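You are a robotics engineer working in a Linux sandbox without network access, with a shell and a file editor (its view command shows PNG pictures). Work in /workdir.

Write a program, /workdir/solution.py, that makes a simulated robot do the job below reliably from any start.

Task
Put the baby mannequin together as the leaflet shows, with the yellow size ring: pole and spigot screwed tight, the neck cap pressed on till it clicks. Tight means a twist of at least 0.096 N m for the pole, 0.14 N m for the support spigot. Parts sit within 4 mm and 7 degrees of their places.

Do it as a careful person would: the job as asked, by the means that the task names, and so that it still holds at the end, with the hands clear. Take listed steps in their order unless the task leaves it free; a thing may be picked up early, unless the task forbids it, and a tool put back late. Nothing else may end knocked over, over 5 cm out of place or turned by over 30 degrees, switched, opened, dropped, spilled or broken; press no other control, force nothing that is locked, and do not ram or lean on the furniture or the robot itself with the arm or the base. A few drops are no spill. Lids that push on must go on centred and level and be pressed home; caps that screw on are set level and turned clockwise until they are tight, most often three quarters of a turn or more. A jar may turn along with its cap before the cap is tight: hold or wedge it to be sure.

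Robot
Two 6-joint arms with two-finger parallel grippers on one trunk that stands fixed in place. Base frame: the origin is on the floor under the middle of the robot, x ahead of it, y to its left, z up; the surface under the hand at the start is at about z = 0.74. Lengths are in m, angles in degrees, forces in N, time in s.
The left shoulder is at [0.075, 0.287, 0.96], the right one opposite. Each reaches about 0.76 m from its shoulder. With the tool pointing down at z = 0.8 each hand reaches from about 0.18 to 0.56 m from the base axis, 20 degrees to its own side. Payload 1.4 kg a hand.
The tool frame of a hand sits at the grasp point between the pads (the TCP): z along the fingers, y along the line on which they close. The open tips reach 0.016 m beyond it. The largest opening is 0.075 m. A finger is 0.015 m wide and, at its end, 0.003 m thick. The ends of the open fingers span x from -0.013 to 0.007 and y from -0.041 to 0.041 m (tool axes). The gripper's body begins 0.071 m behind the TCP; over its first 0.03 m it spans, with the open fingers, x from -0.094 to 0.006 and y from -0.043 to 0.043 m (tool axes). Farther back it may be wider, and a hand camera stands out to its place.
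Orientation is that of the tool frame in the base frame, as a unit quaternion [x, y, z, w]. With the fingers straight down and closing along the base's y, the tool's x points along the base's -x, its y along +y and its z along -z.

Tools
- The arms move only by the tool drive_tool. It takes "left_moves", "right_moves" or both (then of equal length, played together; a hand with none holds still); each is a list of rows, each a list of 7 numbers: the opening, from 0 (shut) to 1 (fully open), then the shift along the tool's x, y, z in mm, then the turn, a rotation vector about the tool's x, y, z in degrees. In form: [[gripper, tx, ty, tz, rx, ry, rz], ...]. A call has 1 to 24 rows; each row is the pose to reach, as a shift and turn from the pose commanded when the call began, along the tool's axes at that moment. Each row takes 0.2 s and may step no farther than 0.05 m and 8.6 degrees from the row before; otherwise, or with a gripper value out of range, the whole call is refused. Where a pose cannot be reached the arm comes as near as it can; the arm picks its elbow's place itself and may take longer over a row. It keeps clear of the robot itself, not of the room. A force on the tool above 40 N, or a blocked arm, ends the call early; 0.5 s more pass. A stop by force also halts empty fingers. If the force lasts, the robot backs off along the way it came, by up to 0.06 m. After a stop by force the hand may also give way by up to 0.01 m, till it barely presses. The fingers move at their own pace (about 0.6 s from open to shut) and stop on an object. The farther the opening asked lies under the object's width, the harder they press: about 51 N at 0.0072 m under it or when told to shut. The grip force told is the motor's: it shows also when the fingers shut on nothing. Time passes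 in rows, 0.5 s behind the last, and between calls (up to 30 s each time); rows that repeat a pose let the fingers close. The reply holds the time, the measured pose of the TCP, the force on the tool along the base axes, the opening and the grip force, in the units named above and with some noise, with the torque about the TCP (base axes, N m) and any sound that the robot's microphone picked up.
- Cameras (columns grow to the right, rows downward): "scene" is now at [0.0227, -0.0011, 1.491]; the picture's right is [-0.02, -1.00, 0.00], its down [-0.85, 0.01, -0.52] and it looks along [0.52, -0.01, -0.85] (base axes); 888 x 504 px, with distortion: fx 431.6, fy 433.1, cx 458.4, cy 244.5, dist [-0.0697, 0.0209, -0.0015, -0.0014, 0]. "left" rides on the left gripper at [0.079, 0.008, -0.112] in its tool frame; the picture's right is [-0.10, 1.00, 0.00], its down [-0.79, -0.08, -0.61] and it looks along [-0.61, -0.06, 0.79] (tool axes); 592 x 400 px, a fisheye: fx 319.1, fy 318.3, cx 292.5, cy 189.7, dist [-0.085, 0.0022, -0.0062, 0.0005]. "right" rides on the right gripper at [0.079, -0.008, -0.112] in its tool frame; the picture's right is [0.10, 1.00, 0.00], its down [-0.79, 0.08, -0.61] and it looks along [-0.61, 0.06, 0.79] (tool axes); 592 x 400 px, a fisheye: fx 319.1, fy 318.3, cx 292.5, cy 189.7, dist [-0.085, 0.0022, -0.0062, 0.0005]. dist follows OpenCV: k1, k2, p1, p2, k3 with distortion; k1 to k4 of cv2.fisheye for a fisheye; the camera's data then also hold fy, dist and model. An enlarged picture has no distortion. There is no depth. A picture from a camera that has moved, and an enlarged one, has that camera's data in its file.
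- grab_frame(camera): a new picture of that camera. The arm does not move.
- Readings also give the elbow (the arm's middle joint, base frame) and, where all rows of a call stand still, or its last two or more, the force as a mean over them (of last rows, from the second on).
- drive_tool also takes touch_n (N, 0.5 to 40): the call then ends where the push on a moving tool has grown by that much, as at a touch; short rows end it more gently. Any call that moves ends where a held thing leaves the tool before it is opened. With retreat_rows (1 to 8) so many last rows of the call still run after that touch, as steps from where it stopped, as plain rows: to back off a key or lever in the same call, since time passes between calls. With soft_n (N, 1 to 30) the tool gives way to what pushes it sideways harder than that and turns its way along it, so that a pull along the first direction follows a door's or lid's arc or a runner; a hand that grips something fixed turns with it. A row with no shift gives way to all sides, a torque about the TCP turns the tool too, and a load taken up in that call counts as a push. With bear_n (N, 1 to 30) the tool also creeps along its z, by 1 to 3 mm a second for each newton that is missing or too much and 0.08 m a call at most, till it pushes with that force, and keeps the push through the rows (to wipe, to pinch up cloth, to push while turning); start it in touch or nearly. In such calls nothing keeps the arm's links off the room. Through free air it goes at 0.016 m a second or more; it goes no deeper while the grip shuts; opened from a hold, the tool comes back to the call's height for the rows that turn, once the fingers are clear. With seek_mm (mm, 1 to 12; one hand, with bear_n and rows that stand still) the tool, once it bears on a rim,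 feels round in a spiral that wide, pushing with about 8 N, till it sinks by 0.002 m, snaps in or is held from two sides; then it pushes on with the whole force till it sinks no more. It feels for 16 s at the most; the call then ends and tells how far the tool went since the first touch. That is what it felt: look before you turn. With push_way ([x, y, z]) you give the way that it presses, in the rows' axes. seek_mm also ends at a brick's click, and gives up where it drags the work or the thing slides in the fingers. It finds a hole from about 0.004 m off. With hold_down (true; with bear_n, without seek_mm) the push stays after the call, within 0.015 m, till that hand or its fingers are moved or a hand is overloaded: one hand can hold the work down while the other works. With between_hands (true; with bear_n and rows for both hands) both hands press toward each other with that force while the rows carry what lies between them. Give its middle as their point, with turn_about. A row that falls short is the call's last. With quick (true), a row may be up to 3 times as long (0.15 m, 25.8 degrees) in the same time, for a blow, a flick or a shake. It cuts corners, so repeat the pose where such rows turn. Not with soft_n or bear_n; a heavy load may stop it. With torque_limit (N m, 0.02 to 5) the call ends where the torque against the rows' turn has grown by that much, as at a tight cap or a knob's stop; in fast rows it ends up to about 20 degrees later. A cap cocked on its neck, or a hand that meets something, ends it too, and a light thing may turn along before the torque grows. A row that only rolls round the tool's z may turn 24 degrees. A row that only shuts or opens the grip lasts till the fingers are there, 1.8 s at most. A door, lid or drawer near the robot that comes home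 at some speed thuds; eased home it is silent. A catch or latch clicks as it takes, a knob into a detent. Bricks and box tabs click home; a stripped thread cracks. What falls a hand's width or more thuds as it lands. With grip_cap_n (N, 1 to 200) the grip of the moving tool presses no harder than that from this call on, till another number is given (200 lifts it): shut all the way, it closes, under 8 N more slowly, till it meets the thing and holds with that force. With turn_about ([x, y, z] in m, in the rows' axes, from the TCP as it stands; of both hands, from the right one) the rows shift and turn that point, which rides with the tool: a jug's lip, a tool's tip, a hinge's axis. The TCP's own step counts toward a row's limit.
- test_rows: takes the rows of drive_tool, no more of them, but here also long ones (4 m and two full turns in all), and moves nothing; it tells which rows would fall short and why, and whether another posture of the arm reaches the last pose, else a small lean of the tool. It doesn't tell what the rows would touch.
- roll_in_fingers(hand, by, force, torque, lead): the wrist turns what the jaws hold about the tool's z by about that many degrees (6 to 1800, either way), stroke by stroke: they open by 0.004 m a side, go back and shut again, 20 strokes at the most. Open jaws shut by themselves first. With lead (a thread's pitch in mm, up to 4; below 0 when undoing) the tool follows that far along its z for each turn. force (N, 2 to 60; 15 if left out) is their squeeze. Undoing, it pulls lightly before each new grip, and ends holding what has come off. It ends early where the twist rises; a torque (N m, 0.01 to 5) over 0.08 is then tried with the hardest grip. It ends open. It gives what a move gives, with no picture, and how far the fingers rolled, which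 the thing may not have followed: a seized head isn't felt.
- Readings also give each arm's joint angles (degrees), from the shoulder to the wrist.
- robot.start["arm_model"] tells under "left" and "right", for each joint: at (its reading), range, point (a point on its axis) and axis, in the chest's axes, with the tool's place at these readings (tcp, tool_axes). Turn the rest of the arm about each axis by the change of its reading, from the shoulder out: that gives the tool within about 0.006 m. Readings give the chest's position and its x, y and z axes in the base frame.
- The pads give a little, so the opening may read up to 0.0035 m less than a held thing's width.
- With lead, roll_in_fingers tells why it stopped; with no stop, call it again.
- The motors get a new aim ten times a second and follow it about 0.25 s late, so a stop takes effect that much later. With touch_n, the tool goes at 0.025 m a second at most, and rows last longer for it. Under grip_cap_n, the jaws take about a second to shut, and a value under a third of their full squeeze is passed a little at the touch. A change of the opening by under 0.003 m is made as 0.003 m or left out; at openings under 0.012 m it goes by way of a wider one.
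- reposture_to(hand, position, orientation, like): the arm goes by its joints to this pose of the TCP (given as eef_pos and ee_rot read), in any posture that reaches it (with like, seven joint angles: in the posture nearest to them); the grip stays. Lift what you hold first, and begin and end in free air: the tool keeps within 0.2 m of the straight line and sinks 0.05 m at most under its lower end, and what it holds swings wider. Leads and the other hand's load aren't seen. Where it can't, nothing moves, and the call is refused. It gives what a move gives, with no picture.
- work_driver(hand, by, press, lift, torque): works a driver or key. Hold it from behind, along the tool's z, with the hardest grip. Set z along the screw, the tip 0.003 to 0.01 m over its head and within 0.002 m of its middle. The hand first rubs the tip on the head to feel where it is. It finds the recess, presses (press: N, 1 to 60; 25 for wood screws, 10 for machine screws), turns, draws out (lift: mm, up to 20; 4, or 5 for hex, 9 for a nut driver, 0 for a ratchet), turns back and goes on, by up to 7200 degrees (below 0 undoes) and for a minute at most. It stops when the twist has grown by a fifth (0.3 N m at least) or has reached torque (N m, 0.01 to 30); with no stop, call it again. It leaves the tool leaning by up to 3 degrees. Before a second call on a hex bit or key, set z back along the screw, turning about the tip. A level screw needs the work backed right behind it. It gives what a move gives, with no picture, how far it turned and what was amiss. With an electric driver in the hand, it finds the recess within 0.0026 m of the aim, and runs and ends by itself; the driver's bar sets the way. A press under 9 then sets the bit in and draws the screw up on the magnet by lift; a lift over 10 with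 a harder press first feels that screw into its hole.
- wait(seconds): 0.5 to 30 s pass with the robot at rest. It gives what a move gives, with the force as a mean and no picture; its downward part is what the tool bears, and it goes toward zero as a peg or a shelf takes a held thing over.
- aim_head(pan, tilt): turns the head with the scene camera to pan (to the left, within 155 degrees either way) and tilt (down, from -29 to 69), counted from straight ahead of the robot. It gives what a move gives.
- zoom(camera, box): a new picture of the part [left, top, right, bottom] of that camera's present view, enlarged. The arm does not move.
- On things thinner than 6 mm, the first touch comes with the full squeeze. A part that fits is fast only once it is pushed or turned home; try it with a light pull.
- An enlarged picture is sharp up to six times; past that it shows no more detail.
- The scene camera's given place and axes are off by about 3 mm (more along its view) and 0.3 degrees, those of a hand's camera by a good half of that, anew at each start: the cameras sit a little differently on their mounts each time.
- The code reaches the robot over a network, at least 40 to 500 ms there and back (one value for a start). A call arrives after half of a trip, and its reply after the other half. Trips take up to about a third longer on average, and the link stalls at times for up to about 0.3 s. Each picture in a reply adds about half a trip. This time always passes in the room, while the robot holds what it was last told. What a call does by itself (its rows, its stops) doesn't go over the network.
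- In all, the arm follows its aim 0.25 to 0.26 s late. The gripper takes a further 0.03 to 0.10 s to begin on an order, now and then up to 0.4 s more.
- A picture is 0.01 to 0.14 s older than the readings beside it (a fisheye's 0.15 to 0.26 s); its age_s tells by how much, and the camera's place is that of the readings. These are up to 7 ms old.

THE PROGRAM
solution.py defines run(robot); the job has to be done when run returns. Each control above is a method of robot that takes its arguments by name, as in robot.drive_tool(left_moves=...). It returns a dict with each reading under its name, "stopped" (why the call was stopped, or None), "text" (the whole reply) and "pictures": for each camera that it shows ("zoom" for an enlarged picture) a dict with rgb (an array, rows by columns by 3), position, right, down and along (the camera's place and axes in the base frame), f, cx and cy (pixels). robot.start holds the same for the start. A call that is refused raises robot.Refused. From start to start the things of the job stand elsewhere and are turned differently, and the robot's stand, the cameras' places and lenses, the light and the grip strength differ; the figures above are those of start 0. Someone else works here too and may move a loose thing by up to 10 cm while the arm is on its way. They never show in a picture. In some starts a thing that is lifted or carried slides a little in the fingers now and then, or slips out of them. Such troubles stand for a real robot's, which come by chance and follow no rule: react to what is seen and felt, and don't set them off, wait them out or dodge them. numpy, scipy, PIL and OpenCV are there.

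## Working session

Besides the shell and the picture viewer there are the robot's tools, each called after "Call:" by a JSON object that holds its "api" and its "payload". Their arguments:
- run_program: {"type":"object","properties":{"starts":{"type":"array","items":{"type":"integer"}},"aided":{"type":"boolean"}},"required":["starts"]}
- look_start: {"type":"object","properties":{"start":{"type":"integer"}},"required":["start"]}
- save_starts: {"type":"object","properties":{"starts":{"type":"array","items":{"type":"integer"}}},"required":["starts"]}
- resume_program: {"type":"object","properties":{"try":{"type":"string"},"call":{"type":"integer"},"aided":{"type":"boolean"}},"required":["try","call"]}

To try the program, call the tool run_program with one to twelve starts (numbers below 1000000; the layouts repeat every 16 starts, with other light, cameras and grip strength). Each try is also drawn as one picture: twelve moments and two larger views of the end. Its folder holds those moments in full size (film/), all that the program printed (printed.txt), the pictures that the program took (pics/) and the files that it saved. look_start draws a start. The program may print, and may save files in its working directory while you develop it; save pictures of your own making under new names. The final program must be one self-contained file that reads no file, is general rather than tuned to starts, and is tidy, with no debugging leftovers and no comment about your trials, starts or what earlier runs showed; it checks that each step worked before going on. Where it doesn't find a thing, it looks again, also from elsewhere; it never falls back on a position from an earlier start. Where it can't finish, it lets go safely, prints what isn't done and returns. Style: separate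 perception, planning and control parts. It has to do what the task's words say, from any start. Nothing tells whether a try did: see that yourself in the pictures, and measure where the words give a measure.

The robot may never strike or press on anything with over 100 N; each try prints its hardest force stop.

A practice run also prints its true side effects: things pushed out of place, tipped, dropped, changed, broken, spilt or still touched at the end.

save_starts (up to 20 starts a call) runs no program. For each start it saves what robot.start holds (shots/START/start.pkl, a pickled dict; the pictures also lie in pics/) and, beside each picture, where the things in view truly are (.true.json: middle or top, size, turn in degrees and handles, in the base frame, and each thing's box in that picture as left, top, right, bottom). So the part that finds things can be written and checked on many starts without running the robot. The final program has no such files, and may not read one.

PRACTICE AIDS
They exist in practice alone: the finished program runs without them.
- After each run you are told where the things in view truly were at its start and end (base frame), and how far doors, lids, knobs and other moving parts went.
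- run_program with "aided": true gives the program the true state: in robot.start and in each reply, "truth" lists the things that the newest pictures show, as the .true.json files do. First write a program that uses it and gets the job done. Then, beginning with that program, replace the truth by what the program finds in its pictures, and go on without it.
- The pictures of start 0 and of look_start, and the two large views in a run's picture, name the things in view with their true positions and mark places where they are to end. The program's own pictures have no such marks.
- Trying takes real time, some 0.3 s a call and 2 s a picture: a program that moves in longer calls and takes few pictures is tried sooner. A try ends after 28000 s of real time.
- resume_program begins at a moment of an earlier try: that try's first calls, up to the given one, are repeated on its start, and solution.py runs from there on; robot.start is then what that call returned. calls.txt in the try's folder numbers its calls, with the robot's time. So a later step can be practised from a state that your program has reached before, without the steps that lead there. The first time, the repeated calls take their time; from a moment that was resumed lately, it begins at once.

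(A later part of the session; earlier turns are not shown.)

```bash
cd /workdir && cat src/60_motion.py
```

```text
# ======================================================================================
# Control: moving the arms
# ======================================================================================

class Drive:
    """Moves one arm, making up for the friction and the softness of its joints."""
    STIFFNESS = np.array([80, 80, 80, 10, 10, 10.0])
    # How far each joint trails its aim by friction, how much more for each N m on it, and how much it sags for each.
    PLAY = np.array([0.46, 0.55, 0.375, 1.32, 1.15, 1.1]) * DEG
    BINDING = np.array([0, 0.136, 0.154, 0.18, 0, 0]) * DEG
    SAG = np.array([0, 0.035, 0.047, 0.2, 1.1, 0]) * DEG
    # How far beyond that a short pulse has to go to move the joint.
    TAP = np.array([0.35, 0.4, 0.55, 0.35, 0.2, 0.15]) * DEG

    def __init__(self, cell, hand):
        self.cell, self.hand = cell, hand
        self.aim, self.grip = hand.q.copy(), 1.0
        self.taps, self.friction = np.array([self.TAP, self.TAP]), np.ones(6)

    def rows(self, rows, **options):
        hand = self.hand
        reply = self.cell.call("drive_tool", **{hand.name + "_moves": rows}, **options)
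        heard(reply)
        if reply["stopped"]:
            self.aim = hand.q.copy()
        if hand.load and (hand.width < 4 * MM or "left the tool" in reply["text"]):
            lost = hand.load
            self.cell.forget(lost)
            raise Trouble(f"the {lost.name} has slipped out of the fingers")
        if reply["stopped"]:
            raise Stopped(f"the {hand.name} arm was stopped: {reply['stopped']}")
        return reply

    def sag(self, q):
        return -self.SAG * self.hand.linkage.weight(q) - self.hand.load_torque(q) / self.STIFFNESS

    def play(self, q):
        return self.friction * (self.PLAY + self.BINDING * np.abs(self.hand.torque(q)))

    def command(self, postures, **options):
        """Sends the motors through these postures, one a row."""
        postures = np.clip(postures, self.hand.linkage.low, self.hand.linkage.high)
        marks = [self.aim]
        for q in postures:
            step = twist(inv(self.hand.told(marks[-1])) @ self.hand.told(q))
            count = int(max(norm(step[:3]) / 0.046, norm(step[3:]) / (8 * DEG))) + 1
            marks += list(np.linspace(marks[-1], q, count + 1)[1:])
        for i in range(1, len(marks), 24):
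            back = inv(self.hand.told(self.aim))
            steps = [twist(back @ self.hand.told(q)) for q in marks[i:i + 24]]
            reply = self.rows([[self.grip, *(s[:3] / MM).tolist(), *(s[3:] / DEG).tolist()] for s in steps],
                              **options)
            self.aim = marks[i:i + 24][-1]
        return reply

    def led(self, marks):
        """The aims that take the joints through these postures, each led by its friction."""
        lead, aims = np.zeros(6), []
        for before, q in itertools.pairwise(marks):
            lead = np.clip(lead + (q - before) / (0.15 * DEG), -1, 1)
            aims.append(q + self.sag(q) + lead * self.play(q))
        return np.array(aims), lead

    def follow(self, postures, pace=0.03, free=True, **options):
        """Moves through read postures by so much a row."""
        marks = [self.hand.q]
        for q in postures:
            step = twist(inv(self.hand.told(marks[-1])) @ self.hand.told(q))
            size = max(norm(step[:3]), 0.22 * norm(step[3:]), 0.15 * np.abs(q - marks[-1]).max())
            marks += list(np.linspace(marks[-1], q, int(size / pace) + 2)[1:])
        aims, lead = self.led(np.array(marks))
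        play = self.play(marks[-1])
        reply = self.command([*aims, aims[-1], aims[-1], aims[-1] - lead * play], **options)
        if "out of reach" in reply["text"]:
            self.sync()
        elif free:
            miss = np.clip(marks[-1] - self.hand.q, -0.8 * DEG, 0.8 * DEG)
            self.friction = np.clip(self.friction + 0.15 * miss * lead / play, 0.7, 1.35)

    def straight(self, T, pace, start=None):
        start = self.hand.tool.T if start is None else start
        step = twist(inv(start) @ T)
        count = int(max(norm(step[:3]), 0.22 * norm(step[3:])) / pace) + 1
        return [self.hand.solve(blend(start, T, t)) for t in np.arange(1, count + 1) / count]

    def line(self, T, pace=0.01, **options):
        """Moves the tool straight to a true pose."""
        self.follow(self.straight(T, pace), 1.5 * pace, **options)

    def reach(self, T, point=(0, 0, 0), within=2.5 * MM, pace=0.01, **options):
        """Moves straight to a true pose, and once more where this point ends too far off."""
        for _ in range(2):
            self.line(T, pace, **options)
            if norm(apply(T, point) - apply(self.hand.tool.T, point)) < within:
                break

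    def glide(self, move, pace=0.01, free=True):
        self.line(shift(move) @ self.hand.tool.T, pace, free=free)

    def tap(self, wanted):
        """Moves the joints by small angles with one short pulse, and learns how hard that takes."""
        before, joints = self.hand.q, np.arange(6)
        way = np.sign(wanted) * (np.abs(wanted) > 0.03 * DEG)
        side = (way > 0).astype(int)
        size = self.taps[side, joints] + np.minimum(np.abs(wanted), 0.8 * DEG) / 0.6
        rest = before + self.sag(before)
        self.command([rest + way * (self.play(before) + size), rest + wanted.clip(-0.3 * DEG, 0.3 * DEG) * np.abs(way)])
        went = (self.hand.q - before) * way
        seen = np.where(went > 0.07 * DEG, size - went / 0.6, np.maximum(size, self.taps[side, joints] + 0.15 * DEG))
        self.taps[side, joints] += np.abs(way) * 0.75 * (seen - self.taps[side, joints])
        self.taps = self.taps.clip(-0.5 * DEG, 1.3 * DEG)

    def trim(self, T, point=(0, 0, 0), within=1.0 * MM, tries=8):
        """Taps the joints till this point of the tool is near its place in the true pose."""
        for _ in range(tries):
            miss = apply(T, point) - apply(self.hand.tool.T, point)
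            askew = rotvec(T[:3, :3] @ self.hand.tool.T[:3, :3].T)
            if norm(miss) < within and norm(askew) < 1.2 * DEG:
                return True
            A = self.hand.jacobian(point) / np.repeat([0.3 * MM, 0.5 * DEG], 3)[:, None]
            b = np.r_[miss / (0.3 * MM), askew / (0.5 * DEG)]
            self.tap(np.linalg.solve(A.T @ A + np.diag((np.array([1, 0.6, 0.6, 2, 2, 2]) * DEG / 4) ** -2), A.T @ b))
        return False

    def landing(self, point, mouth):
        """Lowered by the shoulder alone: the turn to the mouth's level, the miss there, its slopes."""
        J = self.hand.jacobian(point)[:3]
        gap = mouth - apply(self.hand.tool.T, point)
        slant = J[:2, 1] / J[2, 1]
        return gap[2] / J[2, 1], gap[:2] - slant * gap[2], J[:2] - np.outer(slant, J[2])

    def steer(self, point, mouth, within=0.25 * MM, tries=10):
        """Taps the finer joints till the shoulder's arc would take the point to the mouth."""
        ease = np.array([0.2, 0, 0.05, 1, 1, 0.5])
        for _ in range(tries):
            _, miss, A = self.landing(point, mouth)
            if norm(miss) < within or norm(miss) > 10 * MM:
                return norm(miss) < within
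            self.tap(ease * (A.T @ np.linalg.solve((A * ease) @ A.T, miss)))
        return False

    def force_aim(self, point, force, torque=np.zeros(3)):
        """What to add to the motors' aim so that this point of the tool pushes with a force and a torque."""
        return self.hand.jacobian(point).T @ np.r_[force, torque] / self.STIFFNESS

    def lower(self, point, mouth, depth, force=4.0):
        """Lowers the point by the shoulder alone, till it is so deep in the mouth or bears on it."""
        q, level = self.hand.q, mouth[2] - depth
        extra, play = self.force_aim(point, -force * UP), self.play(q)
        rest = q + self.sag(q) + np.clip(extra / 2, -0.55 * play, 0.55 * play)
        rest[1] = (q + self.sag(q) + play)[1]
        travel, done = self.landing(point, mouth)[0], -0.5 * DEG
        for share in (0.3, 0.65, 1.0):
            goal = travel + share * max(extra[1], 1.2 * DEG)
            steps = np.linspace(done, goal, int(abs(goal - done) / (0.2 * DEG)) + 2)[1:]
            self.command([rest + np.eye(6)[1] * s for s in [*steps, goal]])
            done = goal
            if apply(self.hand.tool.T, point)[2] < level:
                return True
        return False

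    def push(self, point, force, path=(), pace=1.2 * MM, sway=np.zeros(3), rock=np.zeros(3)):
        """Pushes with a force while heading through true poses; sways by a force and rocks by a torque meanwhile."""
        q, start, marks = self.hand.q, self.hand.tool.T, []
        extra, shake = self.force_aim(point, force), self.force_aim(point, sway, rock)
        for T in path:
            marks += self.straight(T, pace, start)
            start = T
        if marks:
            aims = self.led(np.array([q, *marks]))[0]
        else:
            aims = np.tile(q + self.sag(q) + np.eye(6)[1] * np.sign(extra[1]) * self.play(q),
                           (int(norm(force) / 2) + 2, 1))
        rows = np.arange(1, len(aims) + 1)[:, None]
        aims = aims + extra * np.minimum(2 * rows / norm(force), 1)
        return self.command([*(aims + shake * np.sin(rows * np.pi / 3)), aims[-1]])

    def sync(self):
        """Makes the motors' aim known again, in free air."""
        T = self.hand.told(self.hand.q)
        self.aim = self.hand.q.copy()
        return self.cell.call("reposture_to", hand=self.hand.name, position=T[:3, 3].tolist(),
                              orientation=Rotation.from_matrix(T[:3, :3]).as_quat().tolist(),
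                              like=np.insert(self.aim / DEG, 2, 0).tolist())

    def relax(self):
        return self.command([self.hand.q + self.sag(self.hand.q)] * 2)

    def set_grip(self, opening, **options):
        self.grip = float(np.clip(opening / OPEN, 0, 1))
        self.rows([[self.grip, 0, 0, 0, 0, 0, 0]], **options)
```

```bash
cd /workdir && cat src/00_head.py src/10_shapes.py src/15_parts.py src/16_rests.py
```

```text
"""Puts the baby mannequin together as its leaflet shows."""
import contextlib
import copy
import functools
import itertools
from collections import Counter

import cv2
import numpy as np
from scipy.ndimage import minimum_filter1d
from scipy.sparse.csgraph import dijkstra
from scipy.spatial import cKDTree
from scipy.spatial.distance import cdist
from scipy.spatial.transform import Rotation

TABLE_Z = 0.74
MM = 0.001
DEG = np.pi / 180
EX, EY, UP = np.eye(3)
HANDS = ("left", "right")


class Trouble(Exception):
    """A step did not work out."""


class Stopped(Trouble):
    """The robot ended a move early."""


# ======================================================================================
# Geometry
# ======================================================================================

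def norm(v):
    v = np.asarray(v)
    return np.sqrt(np.einsum("...i,...i", v, v))


def unit(v):
    v = np.asarray(v, float)
    return v / np.maximum(norm(v), 1e-12)[..., None]


def rot(vector):
    return cv2.Rodrigues(np.asarray(vector, float))[0]


def rotvec(R):
    return Rotation.from_matrix(R).as_rotvec()


def pose(R=None, p=(0, 0, 0)):
    T = np.eye(4)
    if R is not None:
        T[:3, :3] = R
    T[:3, 3] = p
    return T


def shift(v):
    return pose(None, v)


def turn(vector, about=(0, 0, 0)):
    R = rot(vector)
    return pose(R, about - R @ about)


def inv(T):
    return pose(T[:3, :3].T, -T[:3, :3].T @ T[:3, 3])


def apply(T, points):
    return np.asarray(points) @ T[:3, :3].T + T[:3, 3]


def twist(T):
    return np.r_[T[:3, 3], rotvec(T[:3, :3])]


def untwist(v):
    return pose(rot(v[3:]), v[:3])


def angle(a, b):
    return np.arctan2(norm(np.cross(a, b)), np.dot(a, b))


def swing(a, b):
    """The rotation vector of the shortest turn from direction a to direction b."""
    return unit(np.cross(a, b)) * angle(a, b)


def blend(A, B, t):
    R = A[:3, :3] @ rot(t * rotvec(A[:3, :3].T @ B[:3, :3]))
    return pose(R, (1 - t) * A[:3, 3] + t * B[:3, 3])


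def heading(azimuth):
    return np.array([np.cos(azimuth), np.sin(azimuth), 0.0])


def wrap(a, period=2 * np.pi):
    return (a + period / 2) % period - period / 2


def yaw_of(T):
    return np.arctan2(T[1, 0], T[0, 0])


# ======================================================================================
# Shapes of the things (all measures in mm)
# ======================================================================================

TABLE, CREAM, WOOD, YELLOW, BLUE, BOARD, BLACK, STEEL, PAPER, OTHER = range(10)


def loft(material, sections, sides=32, power=2.0, at=np.eye(4)):
    """A solid through sections (radius, z) or (half length, half width, z), from below."""
    t = np.arange(sides) * 2 * np.pi / sides
    x, y = (np.sign(c) * np.abs(c) ** (2 / power) for c in (np.cos(t), np.sin(t)))
    rings = [np.c_[s[0] * x, s[-2] * y, np.full(sides, s[-1])] for s in sections]
    return material, apply(at, np.array(rings) * MM)


def rod(material, sections, **more):
    """A loft that is closed at both ends."""
    return loft(material, [(0, sections[0][-1]), *sections, (0, sections[-1][-1])], **more)


def block(material, sections, x=0.0, y=0.0, at=np.eye(4)):
    """A solid through rectangular sections (half length, half width, z) round (x, y)."""
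    sections = [(0, 0, sections[0][2]), *sections, (0, 0, sections[-1][2])]
    corners = ((1, 1), (-1, 1), (-1, -1), (1, -1))
    rings = [[(x + i * a, y + j * b, z) for i, j in corners] for a, b, z in sections]
    return material, apply(at, np.array(rings) * MM)


def box(material, xs, ys, zs, at=np.eye(4)):
    a, b = (xs[1] - xs[0]) / 2, (ys[1] - ys[0]) / 2
    return block(material, [(a, b, z) for z in zs], np.mean(xs), np.mean(ys), at)


class Shape:
    """A mesh of four-sided faces that knows its outline from any viewpoint."""

    def __init__(self, *solids):
        quads, materials, owners, edges, pairs = [], [], [], [], []
        for number, (material, rings) in enumerate(solids):
            low, high = rings[:-1], rings[1:]
            faces = np.stack([low, np.roll(low, -1, 1), np.roll(high, -1, 1), high], 2)
            faces = faces.reshape(-1, 4, 3)
            sides = {}
            for i, face in enumerate(np.round(faces * 1e6).astype(int).tolist(), len(owners)):
                for k in range(4):
                    a, b = tuple(face[k - 1]), tuple(face[k])
                    if a != b:
                        sides.setdefault((min(a, b), max(a, b)), []).append(i)
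            edges += [ends for ends, both in sides.items() if len(both) == 2]
            pairs += [both for both in sides.values() if len(both) == 2]
            quads.append(faces)
            materials += [material] * len(faces)
            owners += [number] * len(faces)
        self.solids = [rings.reshape(-1, 3) for _, rings in solids]
        self.quads = q = np.concatenate(quads)
        self.material, self.owner = np.array(materials), np.array(owners)
        self.edges, self.pairs = np.array(edges) * 1e-6, np.array(pairs)
        areas = np.cross(q[:, 2] - q[:, 0], q[:, 3] - q[:, 1]) / 2
        self.normals, self.areas, self.middles = unit(areas), norm(areas), q.mean(1)
        bend = (self.normals[self.pairs[:, 0]] * self.normals[self.pairs[:, 1]]).sum(1)
        self.sharp = bend < np.where(self.material[self.pairs[:, 0]] == CREAM, 0.45, 0.65)
        self.corners = np.unique(q.reshape(-1, 3).round(6), axis=0)
        self.centre = (self.corners.min(0) + self.corners.max(0)) / 2
        self.radius = norm(self.corners - self.centre).max()

    def cast(self, eye, rays):
        """Distance along each unit ray to the first face, and that face (-1: none)."""
        depth, face = np.full(len(rays), np.inf), np.full(len(rays), -1)
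        along = rays @ (self.centre - eye)
        near = np.flatnonzero(norm(self.centre - eye) ** 2 - np.maximum(along, 0) ** 2
                              < self.radius ** 2)
        if len(near):
            height = ((self.middles - eye) * self.normals).sum(1)
            front = np.flatnonzero(height < 0)
            q = self.quads[front] - eye
            walls = np.cross(q, np.roll(q, -1, 1)).astype(np.float32)
            parts = np.array_split(rays[near].astype(np.float32), len(near) // 1500 + 1)
            i, j = np.nonzero(np.concatenate([functools.reduce(np.maximum, (part @ walls[:, k].T for k in range(4)))
                                              <= 1e-10 for part in parts]))
            i, j = near[i], front[j]
            t = height[j] / np.minimum((rays[i] * self.normals[j]).sum(1), -1e-9)
            order = np.argsort(-t)
            depth[i[order]], face[i[order]] = t[order], j[order]
        return depth, face

    def outline(self, eye, step):
        """Points on the silhouette and the creases, their directions, and which are creases."""
        front = ((eye - self.middles) * self.normals).sum(1) > 0
        a, b = front[self.pairs].T
        chosen = np.flatnonzero((a != b) | (self.sharp & a))
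        start, run = self.edges[chosen, 0], np.diff(self.edges[chosen], axis=1)[:, 0]
        lengths = norm(np.cross(run, unit(start - eye)))
        ends = np.cumsum(lengths)
        marks = np.arange(step / 2, ends[-1], step) if len(ends) else np.zeros(0)
        i = np.searchsorted(ends, marks)
        points = start[i] + run[i] * (1 - (ends[i] - marks) / lengths[i])[:, None]
        return points, unit(run[i]), (a & b)[chosen[i]]

    def surface(self, count):
        """Points spread over the faces, and the face of each."""
        ends = np.cumsum(self.areas)
        faces = np.searchsorted(ends, (np.arange(count) + 0.5) * ends[-1] / count)
        s, t = ((np.arange(count)[:, None] * [0.7549, 0.5698]) % 1).T[:, :, None]
        q = self.quads[faces]
        t = np.where(norm(q[:, 0] - q[:, 1])[:, None] < 1e-9, np.sqrt(t), t)
        t = np.where(norm(q[:, 2] - q[:, 3])[:, None] < 1e-9, 1 - np.sqrt(t), t)
        low, high = q[:, 0] + s * (q[:, 1] - q[:, 0]), q[:, 3] + s * (q[:, 2] - q[:, 3])
        return low + t * (high - low), faces



@functools.cache
def cloud(shape, spacing=2.5 * MM):
    return shape.surface(min(int(shape.areas.sum() / spacing ** 2), 20000))[0]

def ring(material, sections, sides=32):
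    return loft(material, sections + sections[:1], sides)


def torso(sections):
    return rod(CREAM, sections, sides=48, power=2.4)


def tenon(z):
    return block(WOOD, [(25, 14, z), (25, 14, z + 19.7), (22.1, 11.1, z + 24)])


def slots(x, top):
    """The two upright T-slots on opposite sides, their back faces at a distance x."""
    walls = []
    for at in (np.eye(4), turn(UP * np.pi)):
        walls += [box(STEEL, (x - 3, x), (-14, 14), (top - 35, top), at),
                  box(STEEL, (x, x + 7.9), (-14, 14), (top - 35, top - 31), at)]
        for side in (1, -1):
            walls += [box(STEEL, (x, x + 7.9), sorted((side * 8.5, side * 14)), (top - 31, top), at),
                      box(STEEL, (x + 5, x + 7.9), sorted((side * 4.5, side * 8.5)), (top - 31, top), at)]
    return walls


# The sections of a mannequin arm: offset from the tab's face, half length, half width, height.
LIMB = np.array([(59.8, 15.5, 16.9, -106.5), (55.2, 18.9, 19.8, -89), (41.9, 22.3, 23.2, -39.4),
                 (31.4, 24.2, 25.2, -1), (29.1, 22.5, 23.9, 17.5), (25.1, 17.2, 20.1, 30.2),
                 (18.6, 9, 11.7, 38.7)])


def limb():
    material, rings = rod(CREAM, LIMB[:, 1:].tolist(), sides=24)
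    rings[:, :, 0] += np.r_[LIMB[0, 0], LIMB[:, 0], LIMB[-1, 0]][:, None] * MM
    return material, rings


def stud(z, top):
    return rod(STEEL, [(3.4, z), (3.4, top - 2), (2.2, top)], sides=16)


SHAPES = {
    "foot": Shape(rod(BLACK, [(85, 0), (85, 8.5), (83.8, 10)], sides=64),
                  rod(STEEL, [(11.8, 10), (11.8, 22)]), stud(22, 33)),
    "cover": Shape(ring(STEEL, [(12.5, 0), (27, 0), (27, 9), (20, 9), (20, 12), (12.5, 12)], 40)),
    "pole": Shape(loft(STEEL, [(0, 14), (4.2, 14), (4.2, 0), (8.9, 0), (8.9, 55), (0, 55)]), stud(55, 66)),
    "yellow": Shape(ring(YELLOW, [(9.4, 0), (17, 0), (17, 18), (9.4, 18)])),
    "blue": Shape(ring(BLUE, [(9.4, 0), (17, 0), (17, 18), (9.4, 18)])),
    "spigot": Shape(loft(BLACK, [(0, 12), (4.2, 12), (4.2, 0), (13.4, 0), (13.4, 20), (0, 20)]),
                    rod(STEEL, [(10, 20), (10, 49.8), (6.6, 54)])),
    "hip": Shape(torso([(77.7, 55.3, 62), (78.3, 58.1, 79.5), (75.3, 59.3, 110.3)]), tenon(110.3),
                 *[rod(CREAM, [(28.9, 32.8, 0), (31.4, 44.3, 62)], at=shift(EX * side * 47 * MM))
                   for side in (1, -1)]),
    "waist": Shape(torso([(75.1, 59, 0), (74.7, 60.1, 25), (73.4, 59.2, 50), (72.3, 57.3, 70.3)]),
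                   tenon(70.3)),
    "chest": Shape(torso([(72.2, 57.2, 0), (73.3, 55.4, 29), (74.4, 50.3, 60), (74.1, 43.2, 82.4),
                          (69.4, 38.2, 95.4), (38.9, 28.1, 115.3)]),
                   rod(WOOD, [(14.9, 115.3), (14.9, 132.8), (12.1, 137)]), *slots(75.3, 85)),
    "arm": Shape(limb(), box(STEEL, (0, 3), (-7.4, 7.4), (0, 27))),
    "neck": Shape(rod(CREAM, [(27.1, 0), (26.8, 34)], sides=40),
                  rod(STEEL, [(5.9, 34), (5.9, 41.6), (4.5, 43)], sides=20)),
    "cap": Shape(rod(WOOD, [(27.5, 0), (27.5, 9.7)], sides=40),
                 rod(WOOD, [(10, 9.7), (10, 15), (11.5, 18), (12.2, 21), (11.5, 24.2), (10.3, 27)], sides=24)),
    "board": Shape(box(BOARD, (-70, 70), (-30, 30), (0, 11.2)),
                   *[rod(BOARD, [(3.8, 11.2), (3.8, 23), (2.8, 24)], sides=16, at=shift(EX * side * 38 * MM))
                     for side in (1, -1)]),
    "holder": Shape(box(BLACK, (-60, 60), (-45, 45), (0, 6.3)),
                    box(BLACK, (-11.4, 11.4), (-13.2, 13.2), (6.3, 148.6)), *slots(16, 155)),
    "leaflet": Shape(box(PAPER, (0, 3), (-213, 213), (2, 306), turn(EY * 31 * DEG)),
                     box(PAPER, (0, 190), (-213, 213), (0, 3))),
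}

MASSES = {"foot": 0.8, "cover": 0.05, "pole": 0.05, "yellow": 0.01, "spigot": 0.05, "hip": 0.2, "waist": 0.15,
          "chest": 0.2, "arm": 0.05, "neck": 0.02, "cap": 0.02}

# The sections of a finger in the tool frame: z, from x, to x, thickness.
FINGER = np.array([(-54, -60, 12, 18.5), (-40, -42.3, 10.7, 14.4), (-20, -31, 8.7, 8), (0, -18.4, 6.5, 4.8),
                   (13, -7.6, 6.2, 3.2), (16, -4.4, 6.1, 2.3)])


def finger(side):
    """One finger with its gripping face at y = 0."""
    rings = [[(high, t, z), (low, t, z), (low, 0, z), (high, 0, z)] for z, low, high, t in FINGER]
    rings = np.array([[np.mean(rings[0], 0)] * 4, *rings, [np.mean(rings[-1], 0)] * 4]) * MM
    return Shape((BLACK, rings if side > 0 else (rings * [1, -1, 1])[:, ::-1]))


def resting(shape, down):
    """The pose in which a shape lies on the table with this side down, its middle over the origin."""
    R = rot(swing(down, -UP)) if down[2] < 0.999 else rot(EX * np.pi)
    middle = R @ shape.centre
    return pose(R, (-middle[0], -middle[1], TABLE_Z - (shape.corners @ R[2]).min()))


def lying(shape, roll):
    """The same for a long shape that lies on its side, rolled so far."""
    downs = [heading(roll) * np.cos(a) + UP * np.sin(a) for a in np.arange(-35, 36) * DEG]
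    weight = np.average(shape.middles, 0, shape.areas)
    return resting(shape, min(downs, key=lambda down: ((shape.corners - weight) @ down).max()))


RESTS = {name: [resting(SHAPES[name], -UP)] for name in SHAPES}
RESTS.update({name: [lying(SHAPES[name], 0)] for name in ("pole", "spigot")})
RESTS["arm"] = [lying(SHAPES["arm"], roll * DEG) for roll in range(0, 360, 30)]

# In how many ways a thing that is not round looks the same about its z.
SYMMETRY = {"hip": 2, "waist": 2, "chest": 2, "board": 2, "holder": 2, "arm": 1, "leaflet": 1}
LYING = ("arm", "pole", "spigot")
RINGS = ("cover", "yellow")
FLAT = ("foot", "holder", "board", "yellow", "blue", "cover")
```

```bash
cd /workdir && cat src/20_fit.py
```

```text
# ======================================================================================
# Perception: fitting shapes to the edges in pictures
# ======================================================================================

# Usual colour of each material as (warmth = log R/B, log brightness), the table's being zero.
TONES = np.array([(0, 0), (0.7, 0.25), (1.5, -0.1), (2.0, 0.3), (-0.6, -0.5), (1.15, 0.2),
                  (0.4, -0.8), (0.3, 0.0), (0.45, 0.3), (0.4, -0.3)])


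class Frame:
    """A pose, given in a parent frame, that fits may correct."""

    def __init__(self, T, parent=None):
        self.T, self.parent = np.array(T, float), parent

    def chain(self):
        return [self] + (self.parent.chain() if self.parent else [])

    def world(self):
        return self.parent.world() @ self.T if self.parent else self.T.copy()

    def join(self, parent):
        """Stays where it is, but moves with this parent from now on."""
        self.T, self.parent = inv(parent.world()) @ self.world() if parent else self.world(), parent


class Body(Frame):
    def __init__(self, name, shape, T, parent=None):
        super().__init__(T, parent)
        self.name, self.shape = name, shape
        self.spread = np.diag(np.repeat([2 * MM, 2 * DEG], 3) ** 2)

    def middle(self):
        return apply(self.world(), self.shape.centre)

    def lowest(self):
        return apply(self.world(), self.shape.corners)[:, 2].min()

    def surface(self):
        """Comes up out of the table, where a fit has left it too low."""
        if self.parent is None:
            self.T = shift(UP * max(TABLE_Z - self.lowest(), 0)) @ self.T

    def leeway(self, shifts, turns):
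        """The covariance if its middle is so far off along the base's axes (mm), and turned about them."""
        A = np.kron(np.eye(2), self.world()[:3, :3].T)
        A[:3, 3:] = np.cross(self.shape.centre, A[3:, 3:].T).T
        return (A * np.r_[np.ones(3) * shifts * MM, np.ones(3) * turns * DEG] ** 2) @ A.T

    def loosen(self, shifts, turns):
        self.spread = self.leeway(shifts, turns)

    def slack(self):
        """The covariance of how a touch may move it: on its host, on the table, or in the fingers."""
        if isinstance(self.parent, Body):
            return self.leeway(*{"hip": (0.4, (0.5, 0.5, 3)), "arm": (1.2, 1.5)}.get(self.name, (0.4, 0.5)))
        if self.parent is None and self.T[2, 2] > np.cos(DEG) and self.T[2, 3] < TABLE_Z + 2 * MM:
            return self.leeway((2, 2, 0.2), (0.1, 0.1, 2.5))
        return self.leeway(2, 2.5)

    def unsettle(self, scale=1.0):
        self.spread = self.spread + scale ** 2 * self.slack()


def tones_of(rgb):
    """Warmth, brightness, greenness and glare of each pixel."""
    r, g, b = cv2.split(cv2.GaussianBlur(np.log(rgb.astype(np.float32) + 10), (0, 0), 0.6))
    return cv2.merge([r - b, (r + g + b) / 3, g - (r + b) / 2, ((r - 5.52) / 0.04).clip(0, 1)])


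class View(Frame):
    """One picture with its lens; the frame is the camera's (x right, y down, z ahead)."""

    def __init__(self, picture, T=None, parent=None):
        super().__init__(self.told(picture) if T is None else T, parent)
        self.f = np.array([picture["f"], picture.get("fy", picture["f"])])
        self.c = np.array([picture["cx"], picture["cy"]])
        self.model, self.dist = picture.get("model"), picture.get("dist")
        self.size = np.array(picture["rgb"].shape[1::-1])
        self.tones, self.screens = tones_of(picture["rgb"]), []

    @staticmethod
    def told(picture):
        axes = np.c_[picture["right"], picture["down"], picture["along"]]
        return pose(Rotation.from_matrix(axes).as_matrix(), picture["position"])

    def eye(self):
        return self.world()[:3, 3]

    def distort(self, x, y, z):
        k = self.dist
        if self.model == "fisheye":
            r = np.maximum(np.hypot(x, y), 1e-9)
            t = np.minimum(np.arctan2(r, z), 1.35)
            s = t * (1 + t * t * (k[0] + t * t * (k[1] + t * t * (k[2] + t * t * k[3])))) / r
            return np.stack([x * s, y * s], -1)
        z = np.maximum(z, 1e-4)
        a, b = x / z, y / z
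        if self.model == "radial":
            r2 = np.minimum(a * a + b * b, 4)
            g = 1 + k[0] * r2 + k[1] * r2 * r2
            a, b = (a * g + 2 * k[2] * a * b + k[3] * (r2 + 2 * a * a),
                    b * g + k[2] * (r2 + 2 * b * b) + 2 * k[3] * a * b)
        return np.stack([a, b], -1)

    def project(self, points):
        local = apply(inv(self.world()), points)
        return self.distort(*np.moveaxis(local, -1, 0)) * self.f + self.c

    def rays(self, pixels):
        goal = (np.asarray(pixels, float) - self.c) / self.f

        def direction(p):
            if self.model != "fisheye":
                return unit(np.concatenate([p, np.ones_like(p[..., :1])], -1))
            t = norm(p)[..., None]
            return np.concatenate([unit(p) * np.sin(t), np.cos(t)], -1)

        guess = goal.copy()
        for _ in range(8 if self.model else 0):
            guess += goal - self.distort(*np.moveaxis(direction(guess), -1, 0))
        return direction(guess) @ self.world()[:3, :3].T

    def on_level(self, pixels, z):
        rays, eye = self.rays(pixels), self.eye()
        return eye + rays * ((z - eye[2]) / np.minimum(rays[..., 2], -1e-3))[..., None]

    def shows(self, pixels, margin=0):
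        inside = ((pixels >= margin) & (pixels <= self.size - 1 - margin)).all(-1)
        return inside & (norm(pixels - self.c) < 290) if self.model == "fisheye" else inside

    def sample(self, pixels):
        return cv2.remap(self.tones, pixels.astype(np.float32), None, cv2.INTER_LINEAR,
                         borderMode=cv2.BORDER_REPLICATE)

    def freeze(self):
        """Stays true to the moment it was taken, wherever the hands go."""
        self.join(None)
        self.screens = [Body(b.name, b.shape, b.world()) for b in self.screens]
        return self

    def sharpen(self, volume, enlargements, f=1400.0):
        """Becomes a sharp view of a volume, pieced together from enlargements of its parts."""
        local = apply(inv(self.world()), volume)
        spots = local[:, :2] / local[:, 2:] * f
        low, size = spots.min(0), np.ptp(spots, axis=0).astype(int)
        columns, rows = (np.arange(n, dtype=np.float32) + np.float32(a) for n, a in zip(size, low))
        self.tones = np.concatenate([self.sample(self.distort(*np.meshgrid(columns, strip), f) * self.f + self.c)
                                     for strip in np.array_split(rows, 16)])
        self.f, self.c, self.size, self.model = np.full(2, f), -low, size, None
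        for picture in enlargements:
            k, tones = f / picture["f"], tones_of(picture["rgb"])
            placing = np.c_[np.eye(2) * k, self.c - k * np.array([picture["cx"], picture["cy"]])]
            plain = cv2.warpAffine(self.tones, placing, tones.shape[1::-1], flags=cv2.WARP_INVERSE_MAP)[::9, ::9]
            tones[..., :3] += np.median((plain - tones[::9, ::9])[plain[..., 1] > 0], 0)[:3]
            cv2.warpAffine(tones, placing, size.tolist(), self.tones, borderMode=cv2.BORDER_TRANSPARENT)


def first_hit(eye, rays, bodies):
    """Depth, material and the body's number (-1: none) for rays from one eye."""
    depth = np.full(len(rays), np.inf)
    material = np.where(rays[:, 2] < -0.1, TABLE, OTHER)
    owner = np.full(len(rays), -1)
    for number, body in enumerate(bodies):
        back = inv(body.world())
        t, face = body.shape.cast(apply(back, eye), rays @ back[:3, :3].T)
        nearer = t < depth
        depth[nearer], owner[nearer] = t[nearer], number
        material[nearer] = body.shape.material[face[nearer]]
    return depth, material, owner


class Edges:
    """A body's outline in one view, and how much each spot across it looks like that edge."""

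    def __init__(self, view, body, scenery, reach, count):
        self.view, self.body, self.reach = view, body, reach
        T, eye = body.world(), view.eye()
        self.scale = view.f[0] / max(norm(body.middle() - eye), 0.05)
        step = max(4 / self.scale, 9 * body.shape.radius / count)
        local, run, crease = body.shape.outline(apply(inv(T), eye), step)
        points = apply(T, local)
        pixels = view.project(points)
        along = unit(view.project(points + run @ T[:3, :3].T * 1e-4) - pixels)
        across = along[:, ::-1] * [1, -1]
        keep = view.shows(pixels, 3)
        local, points, pixels, along, across, crease = (
            a[keep] for a in (local, points, pixels, along, across, crease))
        self.count = 0
        if not len(local):
            return
        rays = view.rays(np.r_[pixels - 1.5 * across, pixels + 1.5 * across])
        bodies = [body] + [b for b in scenery + view.screens if b is not body]
        depth, material, owner = (a.reshape(2, -1) for a in first_hit(eye, rays, bodies))
        own_depth = norm(points - eye)
        slack = 0.6 * MM + 4 / self.scale
        keep = (depth.max(0) > own_depth - slack) & (owner == 0).any(0)
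        keep &= ~((owner > 0) & (depth < own_depth - slack - 2 * MM)).any(0)
        self.local, self.pixels, self.across = local[keep], pixels[keep], across[keep]
        self.material, self.crease = material[:, keep], crease[keep]
        self.count = len(self.local)
        if self.count:
            self._measure(along[keep], float(np.clip(reach * self.scale, 3, 90)))

    def _measure(self, along, reach):
        self.pitch = max(0.5, reach / 24)
        n, w = int(np.ceil(reach / self.pitch)), 3
        marks = np.arange(-n - w, n + w + 1) * self.pitch
        line = self.pixels[:, None] + self.across[:, None] * marks[:, None]
        spread = max(1.0, self.pitch)
        profile = sum(self.view.sample(line + along[:, None] * k * spread) for k in (-2, -1, 0, 1, 2))
        length = 2 * n + 1
        jump = sum(weight * (profile[:, w + k:w + k + length] - profile[:, w - k:w - k + length])
                   for k, weight in ((1, 0.45), (2, 0.35), (3, 0.2))) / 5
        before, after = self.material
        expected = TONES[after] - TONES[before]
        vague = np.isin(self.material, (STEEL, OTHER)).any(0)
        warm = np.where(vague, np.abs(expected[:, 0]) > 0.8, np.abs(expected[:, 0]) > 0.25)
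        light = ~vague & (np.abs(expected[:, 1]) > 0.6)
        size = np.hypot(jump[..., 0], jump[..., 1])
        agreement = (jump[..., :2] * unit(np.sign(expected) * np.c_[warm, 0.7 * light])[:, None]).sum(2)
        strength = np.where((warm | light)[:, None], np.minimum(size, 2 * agreement), size).clip(0)
        full = np.where(warm | light, 0.22, 0.1)[:, None]
        left, mid, right = strength[:, :-2], strength[:, 1:-1], strength[:, 2:]
        peak = (mid >= left) & (mid > right) & self.view.shows(line[:, w + 1:-w - 1], 2)
        between = 0.5 * (left - right) / np.minimum(left - 2 * mid + right, -1e-6)
        score = np.where(peak, mid ** 3 / (mid ** 3 + full ** 3) * (1 + 0.5 * np.minimum(mid, 1)), 0)
        best = np.argsort(-score, axis=1)[:, :5]
        self.score = np.take_along_axis(score, best, 1)
        self.offset = np.take_along_axis(marks[w + 1:-w - 1] + between.clip(-1, 1) * self.pitch, best, 1)
        self.trust = np.where((self.material == STEEL).any(0) & ~warm, 0.5, 1.0)

    def pull(self, sigma):
        """World points, their gradients, and how far and how surely the edges pull them."""
        points = apply(self.body.world(), self.local)
        pixels = self.view.project(points + np.r_[np.zeros((1, 3)), np.eye(3) * 1e-5][:, None])
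        place = ((pixels - self.pixels) * self.across).sum(2)
        gap = self.offset - place[0][:, None]
        likely = self.score * np.exp(-0.5 * (gap / sigma) ** 2)
        total = likely.sum(1) + 1e-12
        self.found = total / (total + 0.15)
        self.gap = (likely * gap).sum(1) / total
        return points, (place[1:] - place[0]).T / 1e-5, self.gap, self.found * self.trust


class Prior:
    """Lets a fit move a frame: spreads along and about its own axes, or a full covariance."""

    def __init__(self, frame, spread, T=None):
        spread = np.asarray(spread, float)
        self.frame, self.T = frame, frame.T.copy() if T is None else T
        self.information = np.diag(spread ** -2.0) if spread.ndim == 1 else np.linalg.inv(spread)

    def miss(self):
        return twist(inv(self.T) @ self.frame.T)


class Fit:
    """Moves the frames that have priors till the bodies' outlines lie on the views' edges."""

    def __init__(self, views, bodies, priors, scenery=(), reach=8 * MM, count=150, finest=0.8, in_hand=np.inf):
        self.priors = priors
        scenery = list(bodies) + [b for b in scenery if b not in bodies]
        while True:
            self.edges = [Edges(v, b, scenery, min(reach, in_hand) if v.parent in b.chain() else reach, count)
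                          for v in views for b in bodies]
            self.edges = [e for e in self.edges if e.count]
            for share in (0.5, 0.5, 0.35, 0.35, 0.25, 0.25, 0.18):
                self._step(share, finest)
            if reach * 0.18 * max([e.scale for e in self.edges] + [0]) < finest:
                break
            reach *= 0.36

    def _step(self, share, finest):
        n = 6 * len(self.priors)
        H, g = np.zeros((n, n)), np.zeros(n)
        for e in self.edges:
            sigma = max(share * e.reach * e.scale, finest)
            points, gradient, gap, weight = e.pull(sigma)
            J = np.zeros((len(points), n))
            for i, prior in enumerate(self.priors):
                sign = (prior.frame in e.body.chain()) - (prior.frame in e.view.chain())
                if sign:
                    W = prior.frame.world()
                    local = gradient @ W[:3, :3]
                    J[:, 6 * i:6 * i + 6] = sign * np.c_[local, np.cross(apply(inv(W), points), local)]
            weight = weight / (sigma ** 2 + (0.25 * MM * e.scale) ** 2)
            H += (J.T * weight) @ J
            g += J.T @ (weight * gap)
        self.evidence = H.copy()
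        for i, prior in enumerate(self.priors):
            span = slice(6 * i, 6 * i + 6)
            H[span, span] += prior.information
            g[span] -= prior.information @ prior.miss()
        self.covariance = np.linalg.inv(H)
        for prior, move in zip(self.priors, (self.covariance @ g).reshape(-1, 6)):
            prior.frame.T = prior.frame.T @ untwist(move)

    def spread_of(self, frame):
        i = 6 * [prior.frame for prior in self.priors].index(frame)
        return self.covariance[i:i + 6, i:i + 6]

    def support(self, body=None, view=None):
        """The share of the visible outline that was found, and how many points that is."""
        chosen = [e for e in self.edges if body in (None, *e.body.chain()) and view in (None, e.view)]
        found = sum((e.found * e.trust).sum() for e in chosen)
        return found / max(sum(e.trust.sum() for e in chosen), 1), found

    def credit(self, body):
        """The support for a body and what it carries; a middling one where the views show too little of it."""
        shown = sum(e.trust.sum() for e in self.edges if body in (None, *e.body.chain()))
        return self.support(body)[0] if shown > 12 else 0.5
```

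```bash
cd /workdir && cat src/40_kin.py src/45_hand.py
```

```text
# ======================================================================================
# Planning: the arm's linkage
# ======================================================================================

def rotations(axis, angles):
    """Rotation matrices about one axis, for an array of angles."""
    K = np.cross(np.eye(3), axis)
    angles = np.asarray(angles)[..., None, None]
    return np.eye(3) + np.sin(angles) * K + (1 - np.cos(angles)) * (K @ K)


def poses(R, p):
    T = np.zeros(np.broadcast_shapes(R.shape[:-2], np.shape(p)[:-1]) + (4, 4))
    T[..., :3, :3], T[..., :3, 3], T[..., 3, 3] = R, p, 1
    return T


def leaning(azimuth, tilt):
    """The tool's axes when it points down, tipped by tilt toward azimuth, its camera behind."""
    return rotations(UP, azimuth) @ rotations(EY, -np.asarray(tilt)) @ np.diag([-1.0, 1, -1])


class Linkage:
    """The six joints of one arm, about its shoulder. Works on single postures and on arrays."""
    POINTS = np.array([(0, 0, 0), (20, 0, 0), (20, 0, 264), (-40, 0, 509), (-40, 0, 583), (-40, 0, 583)]) * MM
    TCP = np.array([44, 0, 166.3]) * MM

    def __init__(self, side, ranges):
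        self.side = side
        self.low, self.high = np.radians(np.delete(np.array(ranges), 2, 0)).T
        self.axes = np.array([-side * UP, EY, EY, EY, -side * EX, EY])
        self.rest = np.array([[1.0, 0, 0], [0, 0, -side], [0, side, 0]])
        self.tool = pose(self.rest, self.POINTS[5] + self.rest @ self.TCP)

    def frames(self, q):
        """How each of the six links has moved from its place at all angles zero."""
        q, T, links = np.asarray(q), np.eye(4), []
        for i, (point, axis) in enumerate(zip(self.POINTS, self.axes)):
            R = rotations(axis, q[..., i])
            T = T @ poses(R, point - R @ point)
            links.append(T)
        return links

    def forward(self, q):
        return self.frames(q)[5] @ self.tool

    def jacobian(self, q):
        links = self.frames(q)
        tcp = (links[5] @ self.tool)[:3, 3]
        axes = np.array([T[:3, :3] @ axis for T, axis in zip(links, self.axes)])
        points = np.array([apply(T, point) for T, point in zip(links, self.POINTS)])
        return np.r_[np.cross(axes, tcp - points).T, axes.T]

    def inverse(self, T):
        """The posture with the elbow up; not a number where the pose is out of reach."""
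        R = T[..., :3, :3]
        wrist = T[..., :3, 3] - R @ self.TCP
        azimuth = np.arctan2(wrist[..., 1], wrist[..., 0])
        M = rotations(UP, -azimuth) @ R @ self.rest.T
        s = -self.side
        pitch = np.arctan2(M[..., 0, 1] * s, M[..., 2, 1] * s) % (2 * np.pi)
        roll = np.arctan2(M[..., 1, 0] * s, -M[..., 1, 2] * s)
        (_, shoulder, elbow, knuckle, centre, _) = self.POINTS
        upper, fore, last = norm(elbow - shoulder), norm(knuckle - elbow), norm(centre - knuckle)
        x = np.hypot(wrist[..., 0], wrist[..., 1]) - shoulder[0] - last * np.sin(pitch)
        z = wrist[..., 2] - last * np.cos(pitch)
        c = (x * x + z * z - upper ** 2 - fore ** 2) / (2 * upper * fore)
        bend = np.arccos(np.where(np.abs(c) <= 1, c, np.nan))
        lift = np.arctan2(x, z) - np.arctan2(fore * np.sin(bend), upper + fore * c)
        bend = bend + angle(knuckle - elbow, UP)
        return np.stack([s * azimuth, lift, bend, pitch - lift - bend,
                         np.arccos(np.clip(M[..., 1, 1], -1, 1)), roll], -1)

    def margin(self, q):
        """How far a posture is from the joints' ends and from the stretched arm."""
        ends = np.minimum(q - self.low, self.high - q).min(-1)
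        return np.nan_to_num(np.minimum(ends, (q[..., 2] - 24 * DEG) / 2), nan=-np.pi)

    def weight(self, q):
        """Roughly the torque that gravity puts on each joint."""
        links = self.frames(q)
        masses = [(1, (20, 0, 130), 1.4), (2, (-20, 0, 390), 1.0), (3, (-40, 0, 565), 0.8),
                  (5, (-40, -81 * self.side, 583), 0.6)]
        torques = np.zeros(6)
        for link, centre, mass in masses:
            centre = apply(links[link], np.array(centre) * MM)
            for j in range(link + 1):
                lever = centre - apply(links[j], self.POINTS[j])
                torques[j] += np.cross(lever, -9.81 * mass * UP) @ links[j][:3, :3] @ self.axes[j]
        return torques

# ======================================================================================
# Perception: where a hand truly is
# ======================================================================================

def balls(*rows):
    return np.array(rows, float).reshape(-1, 4) * MM


def chain_of_balls(a, b, radius, count):
    return balls(*[(*p, radius) for p in np.linspace(a, b, count)])


# Balls (x, y, z, radius) that cover the links, the gripper's body and one finger.
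LINK_BALLS = {1: chain_of_balls((20, 0, 100), (20, 0, 264), 48, 4),
              2: chain_of_balls((-40, 0, 290), (-40, 0, 509), 42, 7),
              3: balls((-40, 0, 545, 38), (-40, 0, 583, 38), (-70, 0, 583, 38), (-100, 0, 583, 38))}
CAMERA_CORNERS = apply(pose(rot(EY * -37.7 * DEG), (85, 0, -120.5)),
                       list(itertools.product((-5.5, 5.5), (-13, 0, 13), (-4.5, 4.5))))
PALM_BALLS = np.r_[balls(*[(x, y, -88, 19) for x in (-77, -44, -11) for y in (-27, 0, 27)]),
                   balls((-44, 0, -115, 36), (-44, 0, -145, 36), *[(*p, 7) for p in CAMERA_CORNERS]),
                   chain_of_balls((0, 0, -130), (64, 0, -123), 13, 5)]
FINGER_BALLS = np.concatenate([chain_of_balls((low + r, r, z), (6.5 - r, r, z), r, count)
                               for z, low, r, count in ((14, -5, 1.8, 3), (9, -9.5, 2, 4), (3, -14, 2.3, 4),
                                                        (-4, -19, 2.7, 4), (-12, -25, 3.4, 4),
                                                        (-22, -32, 4.5, 4), (-33, -40, 6, 4),
                                                        (-46, -56, 8.5, 4), (-62, -94, 12, 5))])
FINGERS = {side: finger(side) for side in (1, -1)}
PALM = Shape(box(BLACK, (-94, 12), (-62, 62), (-100, -55)),
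             rod(BLACK, [(38, -200), (38, -100)], sides=12, at=shift(EX * -44 * MM)))
CAMERA = Shape(box(BLACK, (62, 96), (-24, 24), (-130, -94)), box(BLACK, (-10, 62), (-14, 14), (-142, -114)))
LINKS = {1: Shape(rod(OTHER, [(50, 0), (50, 310)], sides=10, at=shift(EX * 20 * MM))),
         2: Shape(rod(OTHER, [(46, 250), (46, 550)], sides=10, at=shift(EX * -40 * MM))),
         3: Shape(box(OTHER, (-130, 0), (-40, 40), (509, 622)))}
OPEN = 0.075


def cover_balls(shape, T):
    """Balls that cover a shape's surface, in the frame where it has the pose T."""
    spacing = np.sqrt(shape.areas.sum() / 160)
    points = apply(T, cloud(shape, spacing))
    return np.c_[points, np.full(len(points), 0.3 * spacing)]


def tool_balls(opening):
    side = FINGER_BALLS + (0, min(opening, OPEN) / 2, 0, 0)
    return np.r_[PALM_BALLS, side, side * (1, -1, 1, 1)]


class Hand:
    """An arm's readings, and a running estimate of how the true arm differs from them.

    The differences are: an offset of each joint, a shift and turn of the shoulder, the joints'
    give under weight, their backlash, a shift of the tool, and a rest that fades with travel.
    """
    OFFSET, SHOULDER, GIVE, LASH, TOOL, REST = (slice(6 * i, 6 * i + 6) for i in range(6))
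    USUAL = np.r_[0, 0.008, -0.005, 0.045, 0, 0, 0.011, 0, -0.003, 0, -0.018, 0,
                  0, 0.001, 0.001, 0.011, 0.011, 0, -0.0023, -0.0015, 0, -0.0013, -0.002, -0.0015,
                  np.zeros(12)]
    SPREAD = np.r_[0.015, 0.018, 0.02, 0.035, 0.035, 0.04, 0.008, 0.005, 0.005, 0.005, 0.008, 0.004,
                   1e-6, 0.001, 0.002, 0.008, 0.008, 1e-6, [0.001] * 6,
                   [0.0007] * 3, [0.003] * 3, [0.001] * 3, [0.003] * 3]

    def __init__(self, name, start):
        self.name, self.side = name, 1 if name == "left" else -1
        self.linkage = Linkage(self.side, start["arm_model"][name]["range"])
        self.shoulder = shift(np.round(start["chest position"], 3) + (0.06, 0.3 * self.side, 0))
        self.errors, self.covariance = self.USUAL.copy(), np.diag(self.SPREAD ** 2)
        self.q, self.lash, self.load = None, np.zeros(6), None
        self.tool = Frame(np.eye(4))
        self.fingers = [Body("finger", FINGERS[side], np.eye(4), self.tool) for side in (1, -1)]
        self.palm = Body("palm", PALM, np.eye(4), self.tool)
        self.camera = Body("camera", CAMERA, np.eye(4), self.tool)
        self.links = {i: Body("link", shape, np.eye(4)) for i, shape in LINKS.items()}
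        self.read(start)
        self.mount = inv(self.told(self.q)) @ View.told(start["pictures"][name])

    def told(self, q):
        """The tool's pose as the motors give it."""
        return self.shoulder @ self.linkage.forward(q)

    def read(self, reply):
        """Takes in a reply, merging its joint angles and its tool pose."""
        q = np.radians(np.delete(reply[self.name + "_joint angles"], 2))
        T, J = self.told(q), self.linkage.jacobian(q)
        R = Rotation.from_quat(reply[self.name + "_ee_rot"]).as_matrix()
        miss = np.r_[reply[self.name + "_eef_pos"] - T[:3, 3], rotvec(R @ T[:3, :3].T)]
        weights = np.repeat([0.12 * MM, 0.06 * DEG], 3) ** -2.0
        q += np.linalg.solve((J.T * weights) @ J + np.eye(6) / (0.06 * DEG) ** 2, J.T @ (weights * miss))
        if self.q is not None:
            step = q - self.q
            self.lash = np.clip(self.lash + step / (0.15 * DEG), -1, 1)
            fade = np.ones(len(self.errors))
            fade[self.REST] = np.exp(-max(np.abs(step).max() - 0.1 * DEG, 0) / 0.5)
            self.errors *= fade
            self.covariance = self.covariance * np.outer(fade, fade) + np.diag((1 - fade ** 2) * self.SPREAD ** 2)
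        self.q, self.width = q, reply[self.name + "_width"]
        self.squeeze = reply[self.name + "_finger_force"]
        self.force = np.array(reply.get(self.name + "_mean force", reply[self.name + "_force"]))
        self._place()

    def _place(self):
        self.tool.T = self.true(self.q)
        for body, side in zip(self.fingers, (1, -1)):
            body.T = shift(EY * side * self.width / 2)
        frames = self.linkage.frames(self.actual())
        for i, body in self.links.items():
            body.T = self.base() @ frames[i]

    def bodies(self):
        return [*self.fingers, self.palm, self.camera, *self.links.values()]

    def base(self):
        return self.shoulder @ untwist(self.errors[self.SHOULDER])

    def bias(self, q):
        """The true joint angles less the read ones."""
        e = self.errors
        return e[self.OFFSET] + e[self.GIVE] * self.torque(q) + e[self.LASH] * self.lash

    def torque(self, q):
        return self.linkage.weight(q) + self.load_torque(q)

    def load_torque(self, q):
        """What the weight of the thing held puts on the joints."""
        if self.load is None:
            return np.zeros(6)
        lever = self.linkage.forward(q)[:3, :3] @ apply(inv(self.tool.T), self.load.middle())
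        weight = -9.81 * MASSES[self.load.name] * UP
        return self.linkage.jacobian(q).T @ np.r_[weight, np.cross(lever, weight)]

    def jacobian(self, point, actual=None):
        """How a point of the tool shifts, and how the tool turns, with each joint."""
        actual = self.actual() if actual is None else actual
        J = self.linkage.jacobian(actual)
        J[:3] += np.cross(J[3:].T, self.linkage.forward(actual)[:3, :3] @ np.asarray(point, float)).T
        return np.kron(np.eye(2), self.base()[:3, :3]) @ J

    def true(self, q):
        e = self.errors
        return self.base() @ self.linkage.forward(q + self.bias(q)) @ untwist(e[self.TOOL] + e[self.REST])

    def rough(self, T):
        """The true joint angles for true tool poses."""
        return self.linkage.inverse(inv(self.base()) @ T)

    def solve(self, T):
        """The readings at which the tool truly has this pose; at a joint's end it leans, but keeps its place."""
        e, linkage = self.errors, self.linkage
        actual = self.rough(T @ inv(untwist(e[self.TOOL] + e[self.REST])))
        if self.margin(actual) < -6 * DEG:
            raise Trouble("a pose is out of reach")
        q = self.reading(actual)
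        beyond = q.clip(linkage.low + DEG, linkage.high - DEG) - q
        if beyond.any():
            J = self.jacobian(np.zeros(3) if self.load is None else self.load.T[:3, 3], actual)
            A = J / np.repeat([MM, 3 * DEG], 3)[:, None]
            beyond[beyond == 0] = np.linalg.lstsq(A[:, beyond == 0], -A @ beyond, rcond=None)[0]
        return q + beyond

    def reading(self, actual):
        return actual - self.bias(actual - self.bias(actual))

    def margin(self, actual):
        return self.linkage.margin(actual - self.errors[self.OFFSET])

    def _sensitivity(self):
        """How the tool's pose, along its own axes, depends on the differences."""
        actual, base = self.actual(), np.eye(6)
        T = self.linkage.forward(actual)
        J = self.linkage.jacobian(actual)
        base[:3, 3:] = np.cross(np.eye(3), T[:3, 3]).T
        into_tool = np.kron(np.eye(2), T[:3, :3].T)
        return np.c_[into_tool @ np.c_[J, base, J * self.torque(self.q), J * self.lash], np.eye(6), np.eye(6)]

    def prior(self):
        G = self._sensitivity()
        return Prior(self.tool, G @ self.covariance @ G.T + np.diag(np.repeat([0.2 * MM, 0.04 * DEG], 3) ** 2))

    def learn(self, prior, spread):
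        """Takes in the pose, and its covariance, that a fit has given the tool."""
        gain = self.covariance @ self._sensitivity().T @ prior.information
        self.errors = self.errors + gain @ prior.miss()
        self.covariance = self.covariance - gain @ (np.linalg.inv(prior.information) - spread) @ gain.T
        self._place()

    def doubt(self):
        """How far off the estimate of the grasp point may be."""
        G = self._sensitivity()[:3]
        return np.sqrt(np.trace(G @ self.covariance @ G.T))

    def actual(self):
        return self.q + self.bias(self.q)

    def cargo(self, opening):
        """The balls that cover the tool, so far open, and what it holds."""
        if self.load is None:
            return tool_balls(opening)
        return np.r_[tool_balls(self.width), cover_balls(self.load.shape, self.load.T)]

    def balls(self, actual, on_tool):
        """The centres of the balls that cover the arm at true joint angles, and their radii."""
        frames = self.linkage.frames(actual)
        sets = [(frames[i], b) for i, b in LINK_BALLS.items()] + [(frames[5] @ self.linkage.tool, on_tool)]
        centres = [b[:, :3] @ np.swapaxes(T[..., :3, :3], -1, -2) + T[..., None, :3, 3] for T, b in sets]
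        return apply(self.base(), np.concatenate(centres, -2)), np.concatenate([b[:, 3] for _, b in sets])
```

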